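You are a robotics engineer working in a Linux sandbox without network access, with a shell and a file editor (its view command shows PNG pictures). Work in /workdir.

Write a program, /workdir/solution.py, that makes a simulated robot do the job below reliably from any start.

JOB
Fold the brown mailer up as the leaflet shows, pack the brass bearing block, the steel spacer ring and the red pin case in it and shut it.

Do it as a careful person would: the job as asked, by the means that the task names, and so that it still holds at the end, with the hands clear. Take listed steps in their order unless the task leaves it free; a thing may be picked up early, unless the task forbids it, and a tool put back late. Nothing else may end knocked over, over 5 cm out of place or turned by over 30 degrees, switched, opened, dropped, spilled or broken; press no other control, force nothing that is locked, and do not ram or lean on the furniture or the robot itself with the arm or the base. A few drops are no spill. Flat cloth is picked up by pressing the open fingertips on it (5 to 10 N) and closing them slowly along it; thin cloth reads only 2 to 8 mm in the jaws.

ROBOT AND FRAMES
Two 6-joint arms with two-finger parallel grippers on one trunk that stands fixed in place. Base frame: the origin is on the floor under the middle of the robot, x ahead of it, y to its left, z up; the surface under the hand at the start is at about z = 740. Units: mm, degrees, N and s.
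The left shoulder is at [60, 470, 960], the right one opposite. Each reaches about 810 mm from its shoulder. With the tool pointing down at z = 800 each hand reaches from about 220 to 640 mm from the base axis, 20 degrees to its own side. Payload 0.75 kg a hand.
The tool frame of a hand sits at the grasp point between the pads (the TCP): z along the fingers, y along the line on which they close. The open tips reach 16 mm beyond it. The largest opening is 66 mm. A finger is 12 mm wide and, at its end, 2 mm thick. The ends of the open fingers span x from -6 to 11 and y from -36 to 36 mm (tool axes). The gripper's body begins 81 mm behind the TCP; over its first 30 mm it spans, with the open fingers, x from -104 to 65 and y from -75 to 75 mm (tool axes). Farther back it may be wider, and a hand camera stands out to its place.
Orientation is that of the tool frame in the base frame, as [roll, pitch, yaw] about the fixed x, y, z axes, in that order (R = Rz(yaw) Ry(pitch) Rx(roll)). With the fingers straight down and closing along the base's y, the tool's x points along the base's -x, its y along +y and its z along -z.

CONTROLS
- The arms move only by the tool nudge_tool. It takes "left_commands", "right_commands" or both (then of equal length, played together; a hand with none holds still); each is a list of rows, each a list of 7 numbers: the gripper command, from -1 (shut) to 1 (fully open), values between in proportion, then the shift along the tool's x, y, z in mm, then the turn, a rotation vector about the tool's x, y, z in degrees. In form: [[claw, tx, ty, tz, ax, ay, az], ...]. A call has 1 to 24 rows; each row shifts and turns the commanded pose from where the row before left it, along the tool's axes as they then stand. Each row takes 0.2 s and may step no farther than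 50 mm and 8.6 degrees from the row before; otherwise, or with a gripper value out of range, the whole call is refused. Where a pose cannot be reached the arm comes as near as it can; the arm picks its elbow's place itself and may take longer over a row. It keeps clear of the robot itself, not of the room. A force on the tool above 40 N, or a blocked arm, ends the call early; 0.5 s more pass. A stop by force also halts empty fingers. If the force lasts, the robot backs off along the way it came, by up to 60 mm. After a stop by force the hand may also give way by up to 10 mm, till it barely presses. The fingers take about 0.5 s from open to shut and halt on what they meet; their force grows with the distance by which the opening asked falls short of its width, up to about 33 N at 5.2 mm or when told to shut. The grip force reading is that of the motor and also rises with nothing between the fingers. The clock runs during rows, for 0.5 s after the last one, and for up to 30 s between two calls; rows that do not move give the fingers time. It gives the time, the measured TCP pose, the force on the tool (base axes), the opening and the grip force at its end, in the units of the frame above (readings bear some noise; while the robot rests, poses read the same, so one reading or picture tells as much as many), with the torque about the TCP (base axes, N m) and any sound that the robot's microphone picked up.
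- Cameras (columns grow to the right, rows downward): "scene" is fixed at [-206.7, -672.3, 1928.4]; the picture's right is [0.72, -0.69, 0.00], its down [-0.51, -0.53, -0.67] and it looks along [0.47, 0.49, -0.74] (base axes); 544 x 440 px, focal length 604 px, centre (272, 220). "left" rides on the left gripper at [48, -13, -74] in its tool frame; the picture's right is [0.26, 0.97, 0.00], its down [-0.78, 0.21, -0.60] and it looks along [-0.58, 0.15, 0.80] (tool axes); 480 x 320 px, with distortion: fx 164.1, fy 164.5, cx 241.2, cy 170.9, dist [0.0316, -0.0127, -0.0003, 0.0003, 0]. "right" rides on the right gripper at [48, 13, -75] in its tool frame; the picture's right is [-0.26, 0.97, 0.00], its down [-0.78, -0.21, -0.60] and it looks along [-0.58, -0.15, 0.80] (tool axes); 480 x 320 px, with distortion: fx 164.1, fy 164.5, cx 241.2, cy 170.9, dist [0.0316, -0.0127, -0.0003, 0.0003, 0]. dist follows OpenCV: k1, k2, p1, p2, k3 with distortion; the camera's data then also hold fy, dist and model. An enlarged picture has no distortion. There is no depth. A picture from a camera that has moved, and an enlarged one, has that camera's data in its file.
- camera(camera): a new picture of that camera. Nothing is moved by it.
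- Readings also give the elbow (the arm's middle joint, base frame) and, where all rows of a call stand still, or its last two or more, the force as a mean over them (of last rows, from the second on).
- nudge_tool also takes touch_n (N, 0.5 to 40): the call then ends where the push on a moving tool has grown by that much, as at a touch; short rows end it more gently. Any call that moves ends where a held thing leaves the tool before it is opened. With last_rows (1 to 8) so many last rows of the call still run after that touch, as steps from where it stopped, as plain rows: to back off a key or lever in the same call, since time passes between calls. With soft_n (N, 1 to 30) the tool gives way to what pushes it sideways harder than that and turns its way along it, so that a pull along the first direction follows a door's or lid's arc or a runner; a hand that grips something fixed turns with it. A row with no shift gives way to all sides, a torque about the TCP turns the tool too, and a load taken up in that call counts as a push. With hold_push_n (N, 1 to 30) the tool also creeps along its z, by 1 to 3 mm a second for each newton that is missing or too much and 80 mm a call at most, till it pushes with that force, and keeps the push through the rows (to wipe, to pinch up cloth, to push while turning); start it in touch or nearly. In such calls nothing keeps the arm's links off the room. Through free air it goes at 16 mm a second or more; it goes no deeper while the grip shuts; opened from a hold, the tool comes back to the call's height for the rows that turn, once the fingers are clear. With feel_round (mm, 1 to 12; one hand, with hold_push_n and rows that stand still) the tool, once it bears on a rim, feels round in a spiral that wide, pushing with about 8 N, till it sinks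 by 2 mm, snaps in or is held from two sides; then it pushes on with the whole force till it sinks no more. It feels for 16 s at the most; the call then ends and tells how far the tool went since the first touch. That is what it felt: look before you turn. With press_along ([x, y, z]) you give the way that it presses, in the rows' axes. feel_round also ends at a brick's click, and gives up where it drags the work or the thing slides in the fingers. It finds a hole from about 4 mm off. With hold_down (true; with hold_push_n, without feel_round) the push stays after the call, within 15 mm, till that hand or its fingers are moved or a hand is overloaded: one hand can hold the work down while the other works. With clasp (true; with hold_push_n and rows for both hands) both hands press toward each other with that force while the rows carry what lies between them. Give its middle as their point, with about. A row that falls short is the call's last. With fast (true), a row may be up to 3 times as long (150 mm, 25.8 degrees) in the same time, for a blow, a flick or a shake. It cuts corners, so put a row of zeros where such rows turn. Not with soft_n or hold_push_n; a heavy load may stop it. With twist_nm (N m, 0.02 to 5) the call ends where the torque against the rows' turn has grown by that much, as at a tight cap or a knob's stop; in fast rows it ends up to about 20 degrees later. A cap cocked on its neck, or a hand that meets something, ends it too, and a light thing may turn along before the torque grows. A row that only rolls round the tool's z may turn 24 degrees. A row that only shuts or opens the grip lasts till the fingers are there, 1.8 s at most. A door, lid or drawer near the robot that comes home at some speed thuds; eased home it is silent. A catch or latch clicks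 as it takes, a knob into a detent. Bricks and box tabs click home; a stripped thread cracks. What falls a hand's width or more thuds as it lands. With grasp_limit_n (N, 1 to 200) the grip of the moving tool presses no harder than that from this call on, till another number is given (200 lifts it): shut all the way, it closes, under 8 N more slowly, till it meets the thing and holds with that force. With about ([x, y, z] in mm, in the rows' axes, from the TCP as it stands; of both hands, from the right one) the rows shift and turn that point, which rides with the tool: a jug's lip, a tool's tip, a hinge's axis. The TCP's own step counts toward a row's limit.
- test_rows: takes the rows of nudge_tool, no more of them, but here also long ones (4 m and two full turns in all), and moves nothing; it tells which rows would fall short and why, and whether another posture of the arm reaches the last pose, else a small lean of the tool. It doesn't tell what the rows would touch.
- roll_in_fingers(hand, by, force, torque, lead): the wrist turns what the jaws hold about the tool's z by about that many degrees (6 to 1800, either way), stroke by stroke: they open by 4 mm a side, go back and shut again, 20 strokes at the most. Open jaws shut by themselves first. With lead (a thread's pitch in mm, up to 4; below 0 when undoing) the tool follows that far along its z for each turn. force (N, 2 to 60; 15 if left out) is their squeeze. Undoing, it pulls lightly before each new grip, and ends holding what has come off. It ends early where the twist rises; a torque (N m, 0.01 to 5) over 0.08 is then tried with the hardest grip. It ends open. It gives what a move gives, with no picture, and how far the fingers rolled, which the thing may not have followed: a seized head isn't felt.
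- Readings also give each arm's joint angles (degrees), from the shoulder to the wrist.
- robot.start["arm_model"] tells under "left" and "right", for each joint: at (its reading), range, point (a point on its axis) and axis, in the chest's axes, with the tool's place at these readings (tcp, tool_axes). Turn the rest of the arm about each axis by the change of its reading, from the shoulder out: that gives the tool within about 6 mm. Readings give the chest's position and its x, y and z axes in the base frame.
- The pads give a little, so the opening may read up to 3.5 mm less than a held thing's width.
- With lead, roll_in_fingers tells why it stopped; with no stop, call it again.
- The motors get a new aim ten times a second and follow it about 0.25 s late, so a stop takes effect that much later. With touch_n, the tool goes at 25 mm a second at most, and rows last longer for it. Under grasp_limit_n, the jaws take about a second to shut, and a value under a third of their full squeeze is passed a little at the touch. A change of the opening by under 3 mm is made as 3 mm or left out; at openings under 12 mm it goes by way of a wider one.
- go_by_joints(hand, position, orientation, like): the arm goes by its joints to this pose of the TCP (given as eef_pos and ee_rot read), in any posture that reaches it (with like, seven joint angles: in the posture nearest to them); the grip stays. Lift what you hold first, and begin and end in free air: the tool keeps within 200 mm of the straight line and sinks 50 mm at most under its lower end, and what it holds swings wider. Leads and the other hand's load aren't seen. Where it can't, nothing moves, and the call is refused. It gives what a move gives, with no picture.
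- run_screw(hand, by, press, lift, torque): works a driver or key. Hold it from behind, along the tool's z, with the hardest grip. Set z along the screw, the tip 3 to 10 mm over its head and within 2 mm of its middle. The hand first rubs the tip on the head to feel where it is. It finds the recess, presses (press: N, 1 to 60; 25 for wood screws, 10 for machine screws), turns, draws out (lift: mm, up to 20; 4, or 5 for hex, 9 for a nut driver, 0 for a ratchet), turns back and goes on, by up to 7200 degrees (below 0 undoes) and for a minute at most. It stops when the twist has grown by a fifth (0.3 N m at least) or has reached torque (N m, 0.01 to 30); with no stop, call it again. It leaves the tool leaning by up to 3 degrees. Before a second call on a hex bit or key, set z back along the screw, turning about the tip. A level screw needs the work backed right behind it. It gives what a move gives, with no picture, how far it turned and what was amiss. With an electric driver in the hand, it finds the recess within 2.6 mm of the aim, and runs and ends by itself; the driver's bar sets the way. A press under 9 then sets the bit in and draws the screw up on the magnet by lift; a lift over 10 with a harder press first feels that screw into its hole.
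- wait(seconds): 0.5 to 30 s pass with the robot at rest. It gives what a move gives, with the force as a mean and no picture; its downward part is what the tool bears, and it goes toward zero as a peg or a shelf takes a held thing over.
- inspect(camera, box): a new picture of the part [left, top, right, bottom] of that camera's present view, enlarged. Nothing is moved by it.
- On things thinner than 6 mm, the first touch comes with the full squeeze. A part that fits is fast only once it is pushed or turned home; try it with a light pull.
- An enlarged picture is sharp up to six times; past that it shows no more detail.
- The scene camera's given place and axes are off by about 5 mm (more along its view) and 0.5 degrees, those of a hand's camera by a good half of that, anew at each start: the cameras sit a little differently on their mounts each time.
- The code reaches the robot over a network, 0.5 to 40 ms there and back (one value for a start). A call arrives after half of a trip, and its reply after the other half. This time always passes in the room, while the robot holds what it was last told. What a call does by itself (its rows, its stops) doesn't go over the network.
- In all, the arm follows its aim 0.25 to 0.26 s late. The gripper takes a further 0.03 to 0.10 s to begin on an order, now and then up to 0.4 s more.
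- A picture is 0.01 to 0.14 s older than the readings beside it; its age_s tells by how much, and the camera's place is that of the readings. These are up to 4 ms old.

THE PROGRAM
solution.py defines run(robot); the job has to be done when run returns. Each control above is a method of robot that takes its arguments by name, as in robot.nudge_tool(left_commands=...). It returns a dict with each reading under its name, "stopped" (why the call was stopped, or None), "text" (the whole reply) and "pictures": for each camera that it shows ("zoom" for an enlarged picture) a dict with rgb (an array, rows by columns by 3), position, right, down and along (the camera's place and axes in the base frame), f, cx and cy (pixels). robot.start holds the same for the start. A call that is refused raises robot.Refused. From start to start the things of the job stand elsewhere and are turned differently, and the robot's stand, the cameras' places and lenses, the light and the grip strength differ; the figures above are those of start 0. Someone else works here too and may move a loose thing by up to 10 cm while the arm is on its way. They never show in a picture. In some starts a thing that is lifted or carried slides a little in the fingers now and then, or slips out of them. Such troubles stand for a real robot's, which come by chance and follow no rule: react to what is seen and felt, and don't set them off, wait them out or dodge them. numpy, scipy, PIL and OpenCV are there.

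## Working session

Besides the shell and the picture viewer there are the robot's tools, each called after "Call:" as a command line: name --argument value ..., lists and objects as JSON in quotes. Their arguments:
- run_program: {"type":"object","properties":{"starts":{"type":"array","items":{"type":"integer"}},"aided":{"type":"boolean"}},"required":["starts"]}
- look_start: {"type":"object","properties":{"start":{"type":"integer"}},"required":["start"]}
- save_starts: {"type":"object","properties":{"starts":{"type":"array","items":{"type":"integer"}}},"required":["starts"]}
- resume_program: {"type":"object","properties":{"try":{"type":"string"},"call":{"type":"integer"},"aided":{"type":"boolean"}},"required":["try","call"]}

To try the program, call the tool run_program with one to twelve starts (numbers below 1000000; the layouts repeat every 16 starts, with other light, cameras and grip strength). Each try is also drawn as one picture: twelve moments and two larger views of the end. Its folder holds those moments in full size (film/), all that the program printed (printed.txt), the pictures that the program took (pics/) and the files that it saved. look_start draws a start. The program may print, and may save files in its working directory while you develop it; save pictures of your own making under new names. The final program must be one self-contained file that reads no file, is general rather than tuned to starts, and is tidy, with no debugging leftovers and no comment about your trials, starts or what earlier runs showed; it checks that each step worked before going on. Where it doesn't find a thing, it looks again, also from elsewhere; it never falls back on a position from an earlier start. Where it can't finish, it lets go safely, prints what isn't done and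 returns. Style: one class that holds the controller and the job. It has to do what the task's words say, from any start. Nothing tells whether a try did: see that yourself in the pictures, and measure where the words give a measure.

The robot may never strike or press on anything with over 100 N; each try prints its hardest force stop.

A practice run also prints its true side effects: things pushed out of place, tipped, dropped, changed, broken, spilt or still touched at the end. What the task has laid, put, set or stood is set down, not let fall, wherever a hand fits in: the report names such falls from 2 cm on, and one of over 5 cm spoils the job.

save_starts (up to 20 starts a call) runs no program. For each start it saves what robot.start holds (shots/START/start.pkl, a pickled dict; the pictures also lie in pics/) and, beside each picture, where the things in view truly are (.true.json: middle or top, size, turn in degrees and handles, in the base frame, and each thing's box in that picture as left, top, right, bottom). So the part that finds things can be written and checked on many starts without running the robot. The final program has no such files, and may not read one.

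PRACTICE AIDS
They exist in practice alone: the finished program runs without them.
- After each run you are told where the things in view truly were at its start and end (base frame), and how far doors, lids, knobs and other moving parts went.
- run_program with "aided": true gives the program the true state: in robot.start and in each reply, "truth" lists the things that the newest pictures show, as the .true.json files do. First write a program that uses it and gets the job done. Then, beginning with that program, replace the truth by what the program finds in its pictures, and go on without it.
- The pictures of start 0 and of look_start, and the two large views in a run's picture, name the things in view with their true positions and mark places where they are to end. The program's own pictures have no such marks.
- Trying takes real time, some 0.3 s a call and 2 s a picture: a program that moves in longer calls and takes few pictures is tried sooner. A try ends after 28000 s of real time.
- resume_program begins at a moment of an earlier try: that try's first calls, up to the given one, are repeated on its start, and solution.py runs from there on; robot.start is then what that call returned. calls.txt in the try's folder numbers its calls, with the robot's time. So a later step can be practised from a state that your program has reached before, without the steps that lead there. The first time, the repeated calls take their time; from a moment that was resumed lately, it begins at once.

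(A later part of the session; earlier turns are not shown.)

```bash
cd /workdir; cat src/wrap.py; cat build.py
```

```text
import pickle, sys, traceback
np.set_printoptions(precision=1,suppress=True,linewidth=250)
_LOG=open('log.txt','w') if not REPLICA else sys.stdout
def print(*a):
    _LOG.write(' '.join(str(x) for x in a)+'\n'); _LOG.flush()
TRUE={'front wall':'front','back wall':'back','lid':'lid','tuck flap':'tuck'}
SHORT={'front':'F','back':'B','lid':'lid','tuck':'tk'}
for _s in HANDS:
    for _n,_m,_k in (('outer wall','outer','O'),('wall top','top','T'),('inner wall','inner','I'),('front ear','front ear','fe'),('back ear','back ear','be'),('lid wing','wing','w')):
        TRUE[_s+' '+_n]=_s+' '+_m; SHORT[_s+' '+_m]=_s[0]+_k
class Dev(Packer):
    VERB=1; clicks=0
    def __init__(s,robot):
        key=(round(robot.start.get('time',-1),1),)+tuple(np.round(robot.start.get('left_eef_pos',[0])))
        s.marks={}; s.views=[]
        if STATES:
            k=min(STATES,key=lambda k:np.abs(np.array(k[1:])-key[1:]).sum()+abs(k[0]-key[0])); s.__dict__.update(pickle.loads(STATES[k])); s.robot=robot; s.now=robot.start
            s.overview['rgb']=np.zeros(s.overview['rgb'],np.uint8)
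            if 'push' not in s.__dict__: s.push={h:np.zeros(3) for h in HANDS}; s.strain={h:np.zeros(6) for h in HANDS}
        else:
            s.n=0; s.true={}; s.things={}; s.tch={}; s.tilt=0; s.miss=0; s.stage='start'; super().__init__(robot); s.note(robot.start)
    def note(s,r):
        for k,v in r.get('touched',{}).items():
            if '_fing' not in k[0] or k[1].startswith(('left_','right_')):
                if s.__dict__.setdefault('hits',{}).get(k,-9)<s.n-4: print('   HIT',s.n,s.caller(),k,round(v,1))
                s.hits[k]=s.n
            else: s.tch[k]=max(v,s.tch.get(k,0))
        for t in r.get('truth') or []:
            n=t['name']
            if n=='brown mailer': s.true.update(x=t['centre'][0],y=t['centre'][1],yaw=(t['yaw']+90+180)%360-180); s.tilt=t['tilt']; s.lift=t['centre'][2]-741.4
            elif n.startswith('brown mailer ') and 'now' in t: s.true[TRUE[n[13:]]]=t['now']
            elif 'centre' in t:
                o=s.things.get(n); s.things[n]=t
                if o and n!=s.__dict__.get('load') and np.linalg.norm(np.subtract(o['centre'],t['centre']))>(12 if n in ITEMS else 2) and s.VERB: print('   MOVED',s.n,n[:5],o['centre'],t['centre'],t['yaw'],t['tilt'])
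        if r.get('stopped'): print('STOPPED',r['stopped'][:150])
        if s.VERB>2 and 'left_eef_pos' in r: print('TEXT',{k:v for k,v in r.items() if not k.startswith(('left_','right_','truth','pictures','chest','text'))},r['text'][:r['text'].find('left_eef_pos')][:600])
        for k in r:
            if not k.startswith(('left_','right_','truth','pictures','chest','text','time','stopped','touched','arm_model','taken')) and 'times;' not in k and 'joints allow' not in k and 'stops so' not in k: print('   NOTE',s.n,k,str(r[k])[:150])
    def caller(s): return '>'.join(f'{f.name}:{f.lineno}' for f in traceback.extract_stack()[:-3] if f.name not in ('<module>','run','runsim','experiment','move','call','note'))
    def note_miss(s,hand,miss):
        s.miss=max(s.miss,miss)
        P=carry(s.aim[hand],[(x,y,z) for x,ys,zs in ((0,(-36,36),(0,)),(-34,(-77,77),(-89,-116)),(29,(-77,77),(-89,-116)),(-115,(-23,23),(-106,-151)),(75,(-25,25),(-80,-105)),(-35,(-35,35),(-230,)),(35,(-35,35),(-230,))) for y in ys for z in zs])
        P=P[(np.abs(P[:,1])<310)&(P[:,2]<1010)]
        if len(P):
            c=(645+(P[:,2]-740)*.73-P[:,0]).min()*.81
            if c<s.__dict__.get('near',(22,))[0]: s.near=(round(c),hand[0],s.n,[f.name for f in traceback.extract_stack() if f.name not in ('<module>','run','runsim','experiment','move','call','note','perform','rows_for','note_miss','work','chain_steps')][-3:])
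    def call(s,c,**a):
        r=super().call(c,**a); s.n+=1; s.note(r); return r
    def mark(s,name):
        if type(name) is int: s.done=name+1; name=str(name)
        s.call('wait',seconds=.5); s.stage=name
        if 'near' in s.__dict__: print('   NEAR',*s.__dict__.pop('near'))
        if REPLICA: print('MARK',name,s.n); return
        d={k:v for k,v in s.__dict__.items() if k not in ('robot','marks','now','views')}; d['overview']=dict(d['overview'],rgb=d['overview']['rgb'].shape)
        s.marks[name]=(s.n,(round(s.now['time'],1),)+tuple(float(v) for v in np.round(s.now['left_eef_pos'])),pickle.dumps(d)); pickle.dump(s.marks,open('marks.pkl','wb')); print('MARK',name,s.n,'t',s.now['time'])
    def fmt(s,d,every=False):
        old=s.__dict__.setdefault('shown',{}); ks=[k for k in HINGES if abs(d.get(k,0)-(0 if every else old.get(k,0)))>1.5]; old.update({k:d.get(k,0) for k in ks})
        return ' '.join(f'{SHORT[k]}{d[k]:.0f}' for k in ks)
    def show(s,tag,*hands):
        o=f'{s.n:3d} {tag:9s}'; B=np.linalg.inv(s.box)
        for h in hands:
            p=carry(B,s.where(h)[:3,3]); o+=f" {h[0]}{p.round().astype(int)} e{p-carry(B,s.aim[h][:3,3])} f{np.round(B[:3,:3]@s.now[h+'_contact_force']).astype(int)} g{s.now[h+'_grip_width']:.0f}".replace('  ',' ').replace('[ ','[')
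            if s.VERB>1: o+=f" q{s.read_angles(h).round().astype(int)}".replace('  ',' ').replace('  ',' ').replace('[ ','[')
        if 'x' in s.true:
            c=carry(B,[s.true['x'],s.true['y'],0]); o+=f" box({c[0]:.0f},{c[1]:.0f},{s.true['yaw']-s.shape['yaw']:.0f})"+(f' tilt{s.tilt:.0f}' if s.tilt>1.5 else '')+' '+s.fmt(s.true,tag=='all')
        if s.miss>1: o+=f' MISS{s.miss:.0f}'
        if s.tch and s.VERB>1: o+='\n        '+' '.join(f"{k[0][0]}{k[0][k[0].find('_'):]}>{k[1]}:{v:.1f}" for k,v in s.tch.items())
        s.tch={}; s.miss=0; print(o)
    def snap(s,half=200,at=(0,0,40)):
        if not REPLICA: s.view('scene',carry(s.box,at),half)
    def peek(s,*cams):
        if not REPLICA:
            for c in cams: s.call('camera',camera=c)
    def misfit(s,*a): s.mf=super().misfit(*a); return s.mf
    def fit_mailer(s,views,**k):
        s.mf=9; r=super().fit_mailer(views,**k); d=dict(zip({'x':0,'y':0,'yaw':0}|k,s.doubt))
        print(f'{s.n:3d} fit {s.mf:.2f}',' '.join(f"{SHORT.get(n,n)} {s.shape[n]:.0f}({s.shape[n]-s.true.get(n,np.nan):+.0f}"+(f"~{d[n]:.0f})" if d[n]>1.5 else ")") for n in d))
        if not r or s.mf>0.12: pickle.dump(dict(views=[dict(camera=v['camera'],lens=v['lens'],rgb=v['rgb'],eye=s.eye(v),cast=s.cast[v['camera']]) for v in views],shape=s.shape,true=s.true),open(f'fit{s.n:03d}.pkl','wb'))
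        return r
    def true_item(s,n): t=s.things[n]; return np.array([*t['centre'][:2],t['yaw']],float)
    def keep(s,view,tag):
        s.kept=s.__dict__.get('kept',0)+1
        pickle.dump(dict(tag=tag,camera=view['camera'],lens=view['lens'],rgb=view['rgb'],eye=s.eye(view),cast=s.cast[view['camera']],things=s.things,true=s.true),open(f'view{s.n:03d}.pkl','wb'))
    def spot(s,name,*views):
        if REPLICA: s.items[name]=s.true_item(name); return True
        r=super().spot(name,*views); t=s.things.get(name)
        if not r:
            for v in views[-1:]: s.keep(v,name)
        if t and (not r or np.abs((s.items[name]-s.true_item(name))[:2]).max()>9 or t['tilt']>5): print('   spot',s.n,name[:5],r,s.items.get(name),t['centre'],t['yaw'],t['tilt'])
        return r
    def skip(s,k): return k<s.__dict__.get('done',0) or k>s.last or (REPLICA and k==0)
    def debug(s,k):
        e=sys.exc_info()[1]; print('TROUBLE',k,'@',[f'{f.name}:{f.lineno}' for f in traceback.extract_tb(e.__traceback__)][1:4]); s.peek('scene'); s.show('all',*HANDS); s.snap()
    def chain_steps(s,last=99,tries=3):
        global ATTEMPTS
        ATTEMPTS=tries; s.last=last; s.work()
        s.peek('scene'); s.show('all'); print('END',*[(n[:5],carry(np.linalg.inv(s.box),s.things[n]['centre']).round().tolist(),s.things[n]['tilt']) for n in ITEMS if n in s.things])
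    if REPLICA:
        def survey(s):
            s.shape.update(s.true); s.items={n:s.true_item(n) for n in ITEMS}
            for h in HANDS: s.swing(h,s.standby(h))
        def view(s,*a): pass
        def glance(s,*a,**k): s.shape.update(s.true); return {n:.1 for n in s.shape}
        def look(s,*a,**k):
            s.retire(*HANDS); s.shape.update(s.true); return {n:.1 for n in s.shape}
def run(robot):
    b=Dev(robot)
    try: experiment(b)
    except Exception: print(traceback.format_exc()[-900:])
    print('time',b.now['time'])
    return b if REPLICA else None
import sys,pickle,glob
PARTS=sorted(glob.glob('src/[a-y]_*.py'))
def source(exp,states=None,replica=False):
    return ''.join(open(p).read() for p in PARTS)+f'\nSTATES={states!r}\nREPLICA={replica}\n'+open('src/wrap.py').read()+open(exp).read()
if __name__=='__main__':
    st={}
    for a in sys.argv[2:]:
        r,m=a.split(':')
        for d in sorted(glob.glob(f'runs/{r}*')):
            M=pickle.load(open(d+'/marks.pkl','rb'))
            if m in M: n,k,blob=M[m]; st[k]=blob; print(d[5:],'call',n)
    open('solution.py','w').write(source(sys.argv[1],st or None))
```

```bash
cd /workdir; cat src/a_head.py src/b_arm.py
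```

```text
"""Fold a roll-end mailer, pack three parts in it and shut it, with two soft arms."""
import contextlib
import itertools
import re

import cv2
import numpy as np
from scipy.ndimage import map_coordinates
from scipy.optimize import least_squares
from scipy.spatial.transform import Rotation

TABLE = 740.0
CARD = 2.9
HANDS = ("left", "right")
SIDE = {"left": 1, "right": -1}
OTHER = {"left": "right", "right": "left"}
X, Y, Z = np.eye(3)

RING, BLOCK, CASE = "steel spacer ring", "brass bearing block", "red pin case"
ITEMS = {RING: (50, 50, 16), BLOCK: (70, 34, 16), CASE: (92, 18, 18)}
PLACES = {RING: (-22, 7), CASE: (5, 54), BLOCK: (5, -45)}  # on the mailer's floor
LEAN = 16  # of the hand, away from the lid, when it packs an item
ATTEMPTS = 3  # at each step
LOOSE = 8  # a hinge whose angle is known no better than this is searched for all the way round
HOVER = 55  # height from which a hand looks at an item

# Arm. Poses are those of the middle of the shut fingertips, which lies at TIP in the tool frame.
TIP = np.array([2.5, 0.0, 16.0])
JOINTS = [0, 1, 3, 4, 5, 6]
STIFFNESS = np.array([60, 200, 220, 30, 50, 10])  # N m per radian
SAG = np.array([0, 0.16, 0.21, 0.58, 0.41, 0.3]) / 100  # degrees per mm of the hand's lever
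ELBOW_SAG = 0.19 / 100
FRICTION = np.array([0.29, 0.37, 0.25, 0.25, 0.2, 0.38])  # degrees
LOAD_FRICTION = np.array([0, 0.37, 0.51, 0.17, 0, 0])  # share of the sag
# Outline (x, |y|) of the open fingertips for the finger far from and near to the hand's camera.
FINGER_ENDS = ([(-9.0, 37.7), (-2.7, 33.3), (7.6, 33.3), (5.7, 41.5)],
               [(-9.0, 35.5), (-2.5, 33.2), (7.8, 33.7), (5.0, 41.5)])


def make_panels():
    """The blank in the mailer's frame (x to the lid, y to the left): parent, hinge point, axis, outline."""
    def strip(x0, x1, y0, y1):
        return [(x0, y0), (x1, y0), (x1, y1), (x0, y1)]

    ear = [(69.5, 105), (69.5, 164), (73, 167.3), (122, 167.3), (135, 142), (137, 105)]
    wing = [(142, 97.3), (144, 112), (152, 127), (168, 144), (196, 161), (240, 161), (262, 97.3)]
    tuck = [(268.8, 92.5), (318, 92.5), (331, 87), (336, 74)]
    panels = {"floor": (None, None, None, strip(-66.5, 66.5, -108.3, 108.3)),
              "front": ("floor", -66.5 * X, Y, strip(-139.8, -66.5, -105.5, 105.5)),
              "back": ("floor", 66.5 * X, -Y, strip(66.5, 139.8, -105.5, 105.5)),
              "lid": ("back", 139.8 * X, -Y, strip(139.8, 268.8, -97.5, 97.5)),
              "tuck": ("lid", 268.8 * X, -Y, tuck + [(x, -y) for x, y in tuck[::-1]])}
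    for hand, s in SIDE.items():
        for name, parent, hinge, outline in (
                ("front ear", "front", 104.8, [(-x, y) for x, y in ear]),
                ("back ear", "back", 104.8, ear),
                ("wing", "lid", 97.3, wing),
                ("outer", "floor", 108.3, strip(-68, 68, 108.3, 181.3)),
                ("top", hand + " outer", 181.3, strip(-64, 64, 181.3, 188.1)),
                ("inner", hand + " top", 188.1, [(-64, 188.1), (64, 188.1), (61, 260), (-61, 260)])):
            panels[f"{hand} {name}"] = (parent, s * hinge * Y, s * X, [(x, s * y) for x, y in outline])
    return panels


PANELS = make_panels()
HINGES = list(PANELS)[1:]
PLACE = ("x", "y", "yaw")


def sin(degrees):
    return np.sin(np.radians(degrees))


def cos(degrees):
    return np.cos(np.radians(degrees))


def unit(v):
    return np.asarray(v, float) / np.linalg.norm(v, axis=-1, keepdims=True)


def way(azimuth, elevation, side=1):
    """A direction, with the azimuth counted from x toward one side."""
    return np.array([cos(elevation) * cos(azimuth), side * cos(elevation) * sin(azimuth), sin(elevation)])


def frame(rotation=np.eye(3), origin=(0, 0, 0)):
    pose = np.eye(4)
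    pose[:3, :3], pose[:3, 3] = rotation, origin
    return pose


def rotation(vector):
    """Matrix of a rotation vector in degrees."""
    return cv2.Rodrigues(np.radians(np.asarray(vector, float)))[0]


def rotation_vector(matrix):
    return Rotation.from_matrix(matrix[:3, :3]).as_rotvec(degrees=True)


def turn(axis, degrees, point=np.zeros(3)):
    """The motion that turns about an axis through a point."""
    matrix = rotation(np.multiply(axis, degrees))
    return frame(matrix, point - matrix @ point)


def nudge(six):
    return frame(rotation(six[3:]), six[:3])


def carry(pose, points):
    return np.asarray(points, float) @ pose[:3, :3].T + pose[:3, 3]


def blend(a, b, share):
    return frame(a[:3, :3] @ rotation(share * rotation_vector(a[:3, :3].T @ b[:3, :3])),
                 a[:3, 3] + share * (b[:3, 3] - a[:3, 3]))


def folded(panel, *angles):
    """The motion that a panel of the flat blank undergoes when the hinges up to it are bent by these angles."""
    if not angles:
        return np.eye(4)
    parent, point, axis, _ = PANELS[panel]
    return folded(parent, *angles[:-1]) @ turn(axis, angles[-1], point + CARD / 2 * Z)


def along_outline(corners, spacing, closed=True):
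    """Points spread along a polygon in the plane z = 0, and its direction at each."""
    corners = np.c_[np.array(corners, float), np.zeros(len(corners))]
    points, ways = [], []
    for a, b in list(zip(corners, np.roll(corners, -1, 0)))[:None if closed else -1]:
        count = max(1, round(np.linalg.norm(b - a) / spacing))
        points += [a + (b - a) * k / count for k in range(count)]
        ways += [unit(b - a)] * count
    return np.array(points), np.array(ways)


class Trouble(Exception):
    """A step did not work."""


class Packer:
    def __init__(self, robot):
        self.robot = robot
        self.now = robot.start
        chest = frame(np.array(self.now["chest axes"]).T, self.now["chest position"])
        self.arm = {}
        for hand in HANDS:
            model = self.now["arm_model"][hand]
            tool = frame(Rotation.from_matrix(np.array(model["tool_axes"]).T).as_matrix(), model["tcp"])
            self.arm[hand] = {"zero": np.array(model["at"])[JOINTS], "range": np.array(model["range"])[JOINTS],
                              "points": carry(chest, np.array(model["point"])[JOINTS]), "tool": chest @ tool,
                              "axes": unit(np.array(model["axis"])[JOINTS]) @ chest[:3, :3].T}
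        self.offset = {hand: np.zeros(6) for hand in HANDS}  # true less read joint angles
        self.tip = {hand: TIP.copy() for hand in HANDS}
        self.mount = {camera: np.zeros(6) for camera in HANDS + ("scene",)}  # errors of the cameras' places
        self.overview = robot.start["pictures"]["scene"]
        self.clicks = 0
        self.adrift = set()  # hands whose commanded pose is in doubt after a stop
        self.load = None  # the item being carried
        self.items = {}  # x, y and yaw of each whose place is known
        self.cast = dict.fromkeys(self.mount, np.array([4.3, 4.45, 4.6]))  # the table's log colour in each camera
        self.grip = {hand: self.now[hand + "_grip_width"] for hand in HANDS}
        self.aim, self.goal, self.sent = {}, {}, {}  # the pose wanted, its joint angles, the pose commanded for it
        self.push, self.strain = {}, {}  # the force wanted, and how far the joints give under it
        self.play, self.trim = {}, {}  # the way in which each joint's friction acts, and the lag measured beyond that
        for hand in HANDS:
            self.accept(hand)
        self.shape = dict.fromkeys([*PLACE, *HINGES], 0.0)  # the mailer's place and the angles of its hinges
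        rims = [along_outline(panel[3], 6) for panel in PANELS.values()]
        self.rim = np.vstack([points for points, _ in rims])
        self.rim_way = np.vstack([ways for _, ways in rims])
        self.rim_panel = np.concatenate([np.full(len(points), k) for k, (points, _) in enumerate(rims)])

    # ------------------------------------------------------------------ arms

    def chain(self, hand, angles):
        """The tool's frame and the joints' axes and points at these joint angles."""
        arm, pose, axes, points = self.arm[hand], np.eye(4), [], []
        for axis, point, angle in zip(arm["axes"], arm["points"], angles - arm["zero"]):
            axes.append(pose[:3, :3] @ axis)
            points.append(carry(pose, point))
            pose = pose @ turn(axis, angle, point)
        return pose @ arm["tool"], np.array(axes), np.array(points)

    def solve(self, hand, pose, angles):
        """True joint angles near the given ones that put the fingertips at a pose, and the miss in mm."""
        for _ in range(40):
            tool, axes, points = self.chain(hand, angles)
            tip = carry(tool, self.tip[hand])
            miss = np.r_[pose[:3, 3] - tip, 3 * rotation_vector(pose[:3, :3] @ tool[:3, :3].T)]
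            if np.linalg.norm(miss) < 0.05:
                break
            slopes = np.r_[np.radians(np.cross(axes, tip - points)).T, 3 * axes.T]
            damping = 0.01 + 0.1 * min(30, np.linalg.norm(miss))
            step = np.linalg.solve(slopes.T @ slopes + damping * np.eye(6), slopes.T @ miss)
            angles = np.clip(angles + step * min(1, 15 / np.abs(step).max()), *self.arm[hand]["range"].T)
        return angles, np.linalg.norm(miss)

    def read_angles(self, hand):
        return np.array(self.now[hand + "_joint angles"])[JOINTS]

    def where(self, hand):
        """The fingertips' measured pose."""
        return self.chain(hand, self.read_angles(hand) + self.offset[hand])[0] @ frame(origin=self.tip[hand])

    def too_high(self, hand):
        """How far the fingertips are above their aim."""
        return (self.where(hand) - self.aim[hand])[2, 3]

    def accept(self, hand):
        """Take the pose where the hand has come to rest as its command."""
        self.goal[hand] = self.read_angles(hand) + self.offset[hand]
        self.aim[hand] = self.where(hand)
        self.sent[hand] = self.chain(hand, self.read_angles(hand))[0]
        self.play[hand], self.trim[hand], self.strain[hand] = np.zeros((3, 6))
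        self.push[hand] = np.zeros(3)

    def sag(self, hand, angles):
        """How far the joints give under the arm's own weight."""
        tool, axes, points = self.chain(hand, angles)
        sag = SAG * (axes * np.cross(Z, carry(tool, -110 * Z) - points)).sum(1)
        sag[1] += ELBOW_SAG * axes[1] @ np.cross(Z, points[2] - points[1])
        return sag

    def command(self, hand, angles, push=np.zeros(3)):
        """Joint angles to ask for, so that the soft arm reaches these and exerts a force there."""
        tool, axes, points = self.chain(hand, angles)
        strain = np.degrees(np.cross(axes, carry(tool, self.tip[hand]) - points) @ push / 1000 / STIFFNESS)
        step = angles + strain - self.goal[hand] - self.strain[hand]
        self.goal[hand], self.strain[hand], self.push[hand] = angles, strain, push
        self.play[hand] = np.clip(self.play[hand] + step / 0.25, -1, 1)
        self.trim[hand] *= np.exp(-np.abs(step) / 12)
        sag = self.sag(hand, angles)
        drag = (FRICTION + LOAD_FRICTION * np.abs(sag)) * self.play[hand]
        return angles + strain - self.offset[hand] - sag + drag + self.trim[hand]

    def call(self, control, **arguments):
        """Use a control, keeping its readings and counting the clicks heard."""
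        reply = getattr(self.robot, control)(**arguments)
        if "left_eef_pos" in reply:
            self.now = reply
        self.clicks += str(reply.get("heard")).count("click")
        return reply

    def posture(self, hand, pose):
        """The joint angles with the least twisted wrist that give a pose."""
        heading = np.degrees(np.arctan2(abs(pose[1, 3] - self.arm[hand]["points"][0, 1]), pose[0, 3]))
        found = [self.solve(hand, pose, np.array([heading, 20, 100, twist, 55, roll]))
                 for twist in (0, 70) for roll in (-110, 0, 110)]
        found = [angles for angles, miss in found if miss < 1]
        if not found:
            raise Trouble(f"the {hand} arm does not reach {pose[:3, 3].round()}")
        return min(found, key=lambda q: abs(q[3]) + 0.3 * abs(q[5]) + 500 * (q[4] < 0))

    def travel(self, poses, grips=None, **options):
        """Go straight through free air, turning the hands the way round that their joints allow."""
        paths = {}
        for hand, pose in poses.items():
            start, end = self.goal[hand], self.posture(hand, pose)
            paths[hand] = [frame(self.chain(hand, start + share * (end - start))[0][:3, :3],
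                                 blend(self.aim[hand], pose, share)[:3, 3]) for share in (1 / 3, 2 / 3)] + [pose]
        self.move(paths, grips, mm=42, degrees=7.8, **options)

    def swing(self, hand, pose):
        """Go through free air by the joints."""
        angles = self.posture(hand, pose)
        asked = self.command(hand, angles)
        self.aim[hand], self.sent[hand] = pose, self.chain(hand, asked)[0]
        self.adrift.discard(hand)
        reply = self.call("go_by_joints", hand=hand, position=self.sent[hand][:3, 3].tolist(),
                          orientation=Rotation.from_matrix(self.sent[hand][:3, :3]).as_euler("xyz", True).tolist(),
                          like=np.insert(asked, 2, 0).tolist())
        if reply["stopped"]:
            self.halted(*HANDS)
            raise Trouble(f"the {hand} arm was stopped: {reply['stopped']}")

    def move(self, paths, grips=None, pushes=None, mm=32, degrees=6.5, rest=0, **options):
        """Lead the fingertips straight through poses, given by hand, at so many mm and degrees a row.

        grips gives the opening in mm (one, or one for each pose), pushes the force at each pose
        (mailer's axes, else none), and rest a number of still rows at the end.
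        """
        grips = grips or {}
        self.grip.update({hand: grip for hand, grip in grips.items() if np.isscalar(grip)})
        paths = {hand: self.aim[hand] for hand in grips} | paths
        paths = {hand: np.reshape(path, (-1, 4, 4)) for hand, path in paths.items()}
        legs = max(map(len, paths.values()))
        loads = {hand: np.c_[np.broadcast_to((pushes or {}).get(hand, 0), (legs, 3)) @ self.box[:3, :3].T,
                             np.broadcast_to(grips.get(hand, self.grip[hand]), legs)] for hand in paths}
        steps = [{hand: (self.aim[hand], np.r_[self.push[hand], self.grip[hand]]) for hand in paths}]
        for leg in range(legs):
            ends = {hand: (*steps[-1][hand], path[min(leg, len(path) - 1)], loads[hand][leg])
                    for hand, path in paths.items()}
            count = 1 + int(max(max(np.linalg.norm((b - a)[:3, 3]) / mm, np.linalg.norm((g - f)[:3]) / 4,
                                    np.linalg.norm(rotation_vector(a[:3, :3].T @ b[:3, :3])) / degrees)
                                for a, f, b, g in ends.values()) - 1e-6)
            steps += [{hand: (blend(a, b, share), f + share * (g - f)) for hand, (a, f, b, g) in ends.items()}
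                      for share in np.linspace(0, 1, count + 1)[1:]]
        self.perform(steps[1:] + steps[-1:] * rest, options)

    def perform(self, steps, options):
        """Send steps to the robot. Go on after a row that fell a little short, or where card gave way in the jaws."""
        stumbles = 0
        while steps:
            rows, owners = {hand: [] for hand in steps[0]}, []
            for k, step in enumerate(steps):
                if len(owners) > 21:
                    break
                for hand, part in self.rows_for(step).items():
                    rows[hand] += part
                owners += [k] * len(part)
            for first in range(0, len(owners), 24):
                reply = self.call("nudge_tool", **{h + "_commands": rows[h][first:first + 24] for h in rows}, **options)
                stop = reply["stopped"] or " ".join(str(reply[key]) for key in reply if "out of reach" in key)
                if stop:
                    break
            if not stop:
                steps = steps[owners[-1] + 1:]
                continue
            idle = {hand: (self.aim[hand], np.r_[self.push[hand], self.grip[hand]])
                    for hand in HANDS if reply["stopped"]}
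            self.halted(*(idle or rows))
            row, stumbles = re.search(r"row (\d+)", stop), stumbles + 1
            if reply["stopped"]:
                harmless = "held thing" in stop and not self.load
            else:
                harmless = all(float(mm) < 15 for mm in re.findall(r"short by ([\d.]+) mm", stop))
            if stumbles > 3 or not row or not harmless:
                raise Trouble(f"a move was stopped: {stop}")
            steps = [idle | step for step in steps[owners[first + int(row[1]) - 1] + (not idle):]]

    def halted(self, *hands):
        """Take up the measured poses of hands that have been stopped on their way."""
        for hand in hands:
            self.accept(hand)
            angles, unsupported = self.read_angles(hand), np.clip(1 - self.now[hand + "_contact_force"][2] / 12, 0, 1)
            self.sent[hand] = self.chain(hand, angles - unsupported * self.sag(hand, angles))[0]
        self.adrift.update(hands)

    def rows_for(self, step):
        """The rows that bring each hand to a pose, with a force and an opening."""
        targets, rows = {}, {hand: [] for hand in step}
        for hand, (self.aim[hand], (*push, self.grip[hand])) in step.items():
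            angles, miss = self.solve(hand, self.aim[hand], self.goal[hand])
            self.note_miss(hand, miss)
            targets[hand] = self.chain(hand, self.command(hand, angles, np.array(push)))[0]
        shifts = [np.linalg.inv(self.sent[hand]) @ targets[hand] for hand in step]
        parts = 1 + int(max(max(np.linalg.norm(s[:3, 3]) / 49, np.linalg.norm(rotation_vector(s)) / 8.5)
                            for s in shifts))
        for hand, target in targets.items():
            for part in range(parts, 0, -1):
                pose = blend(self.sent[hand], target, 1 / part)
                shift = np.linalg.inv(self.sent[hand]) @ pose
                self.sent[hand] = pose
                claw = float(np.clip(self.grip[hand] / 33 - 1, -1, 1))
                rows[hand].append([claw, *shift[:3, 3].tolist(), *rotation_vector(shift).tolist()])
        return rows

    def note_miss(self, hand, miss):
        pass

    def settle(self, *hands, within=1.0):
        """In free air, work off what the hands still lag behind their aims."""
        for _ in range(3):
            late = [h for h in hands if np.linalg.norm((self.where(h) - self.aim[h])[:3, 3]) > within]
            if not late:
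                return
            for hand in late:
                lag = self.goal[hand] - self.offset[hand] - self.read_angles(hand)
                lag[np.abs(lag) < 0.07] = 0
                self.trim[hand] += np.where(lag * self.play[hand] > 0, np.clip(lag, -1.5, 1.5), 0.4 * lag)
                self.play[hand] = np.where(lag != 0, np.sign(lag), self.play[hand])
            self.move({hand: self.aim[hand] for hand in late})

    def shifted(self, hand, way):
        """The hand's aim, shifted along the mailer's axes."""
        return frame(origin=self.box[:3, :3] @ np.asarray(way, float)) @ self.aim[hand]

    def pose(self, hand, point, azimuth, elevation, roll, within=None):
        """A fingertip pose in the mailer's frame (or within another), with y counted toward the hand's own side.

        Azimuth and elevation point from the fingertips to the wrist. At roll 0 the hand's camera is
        underneath, at 90 it is on the side toward which the azimuth grows.
        """
        s = SIDE[hand]
        z = -way(azimuth, elevation, s)
        x = cos(roll) * way(azimuth, elevation - 90, s) + sin(roll) * way(azimuth + 90, 0, s)
        local = frame(np.c_[x, np.cross(z, x), z], np.multiply(point, (1, s, 1)))
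        return (self.box if within is None else within) @ local

    @property
    def box(self):
        """The mailer's frame: on the table under the middle of its floor, x to the lid, y to the left."""
        return self.base_of(self.shape)

    @staticmethod
    def base_of(shape):
        return frame(rotation(shape["yaw"] * Z), (shape["x"], shape["y"], TABLE))
```

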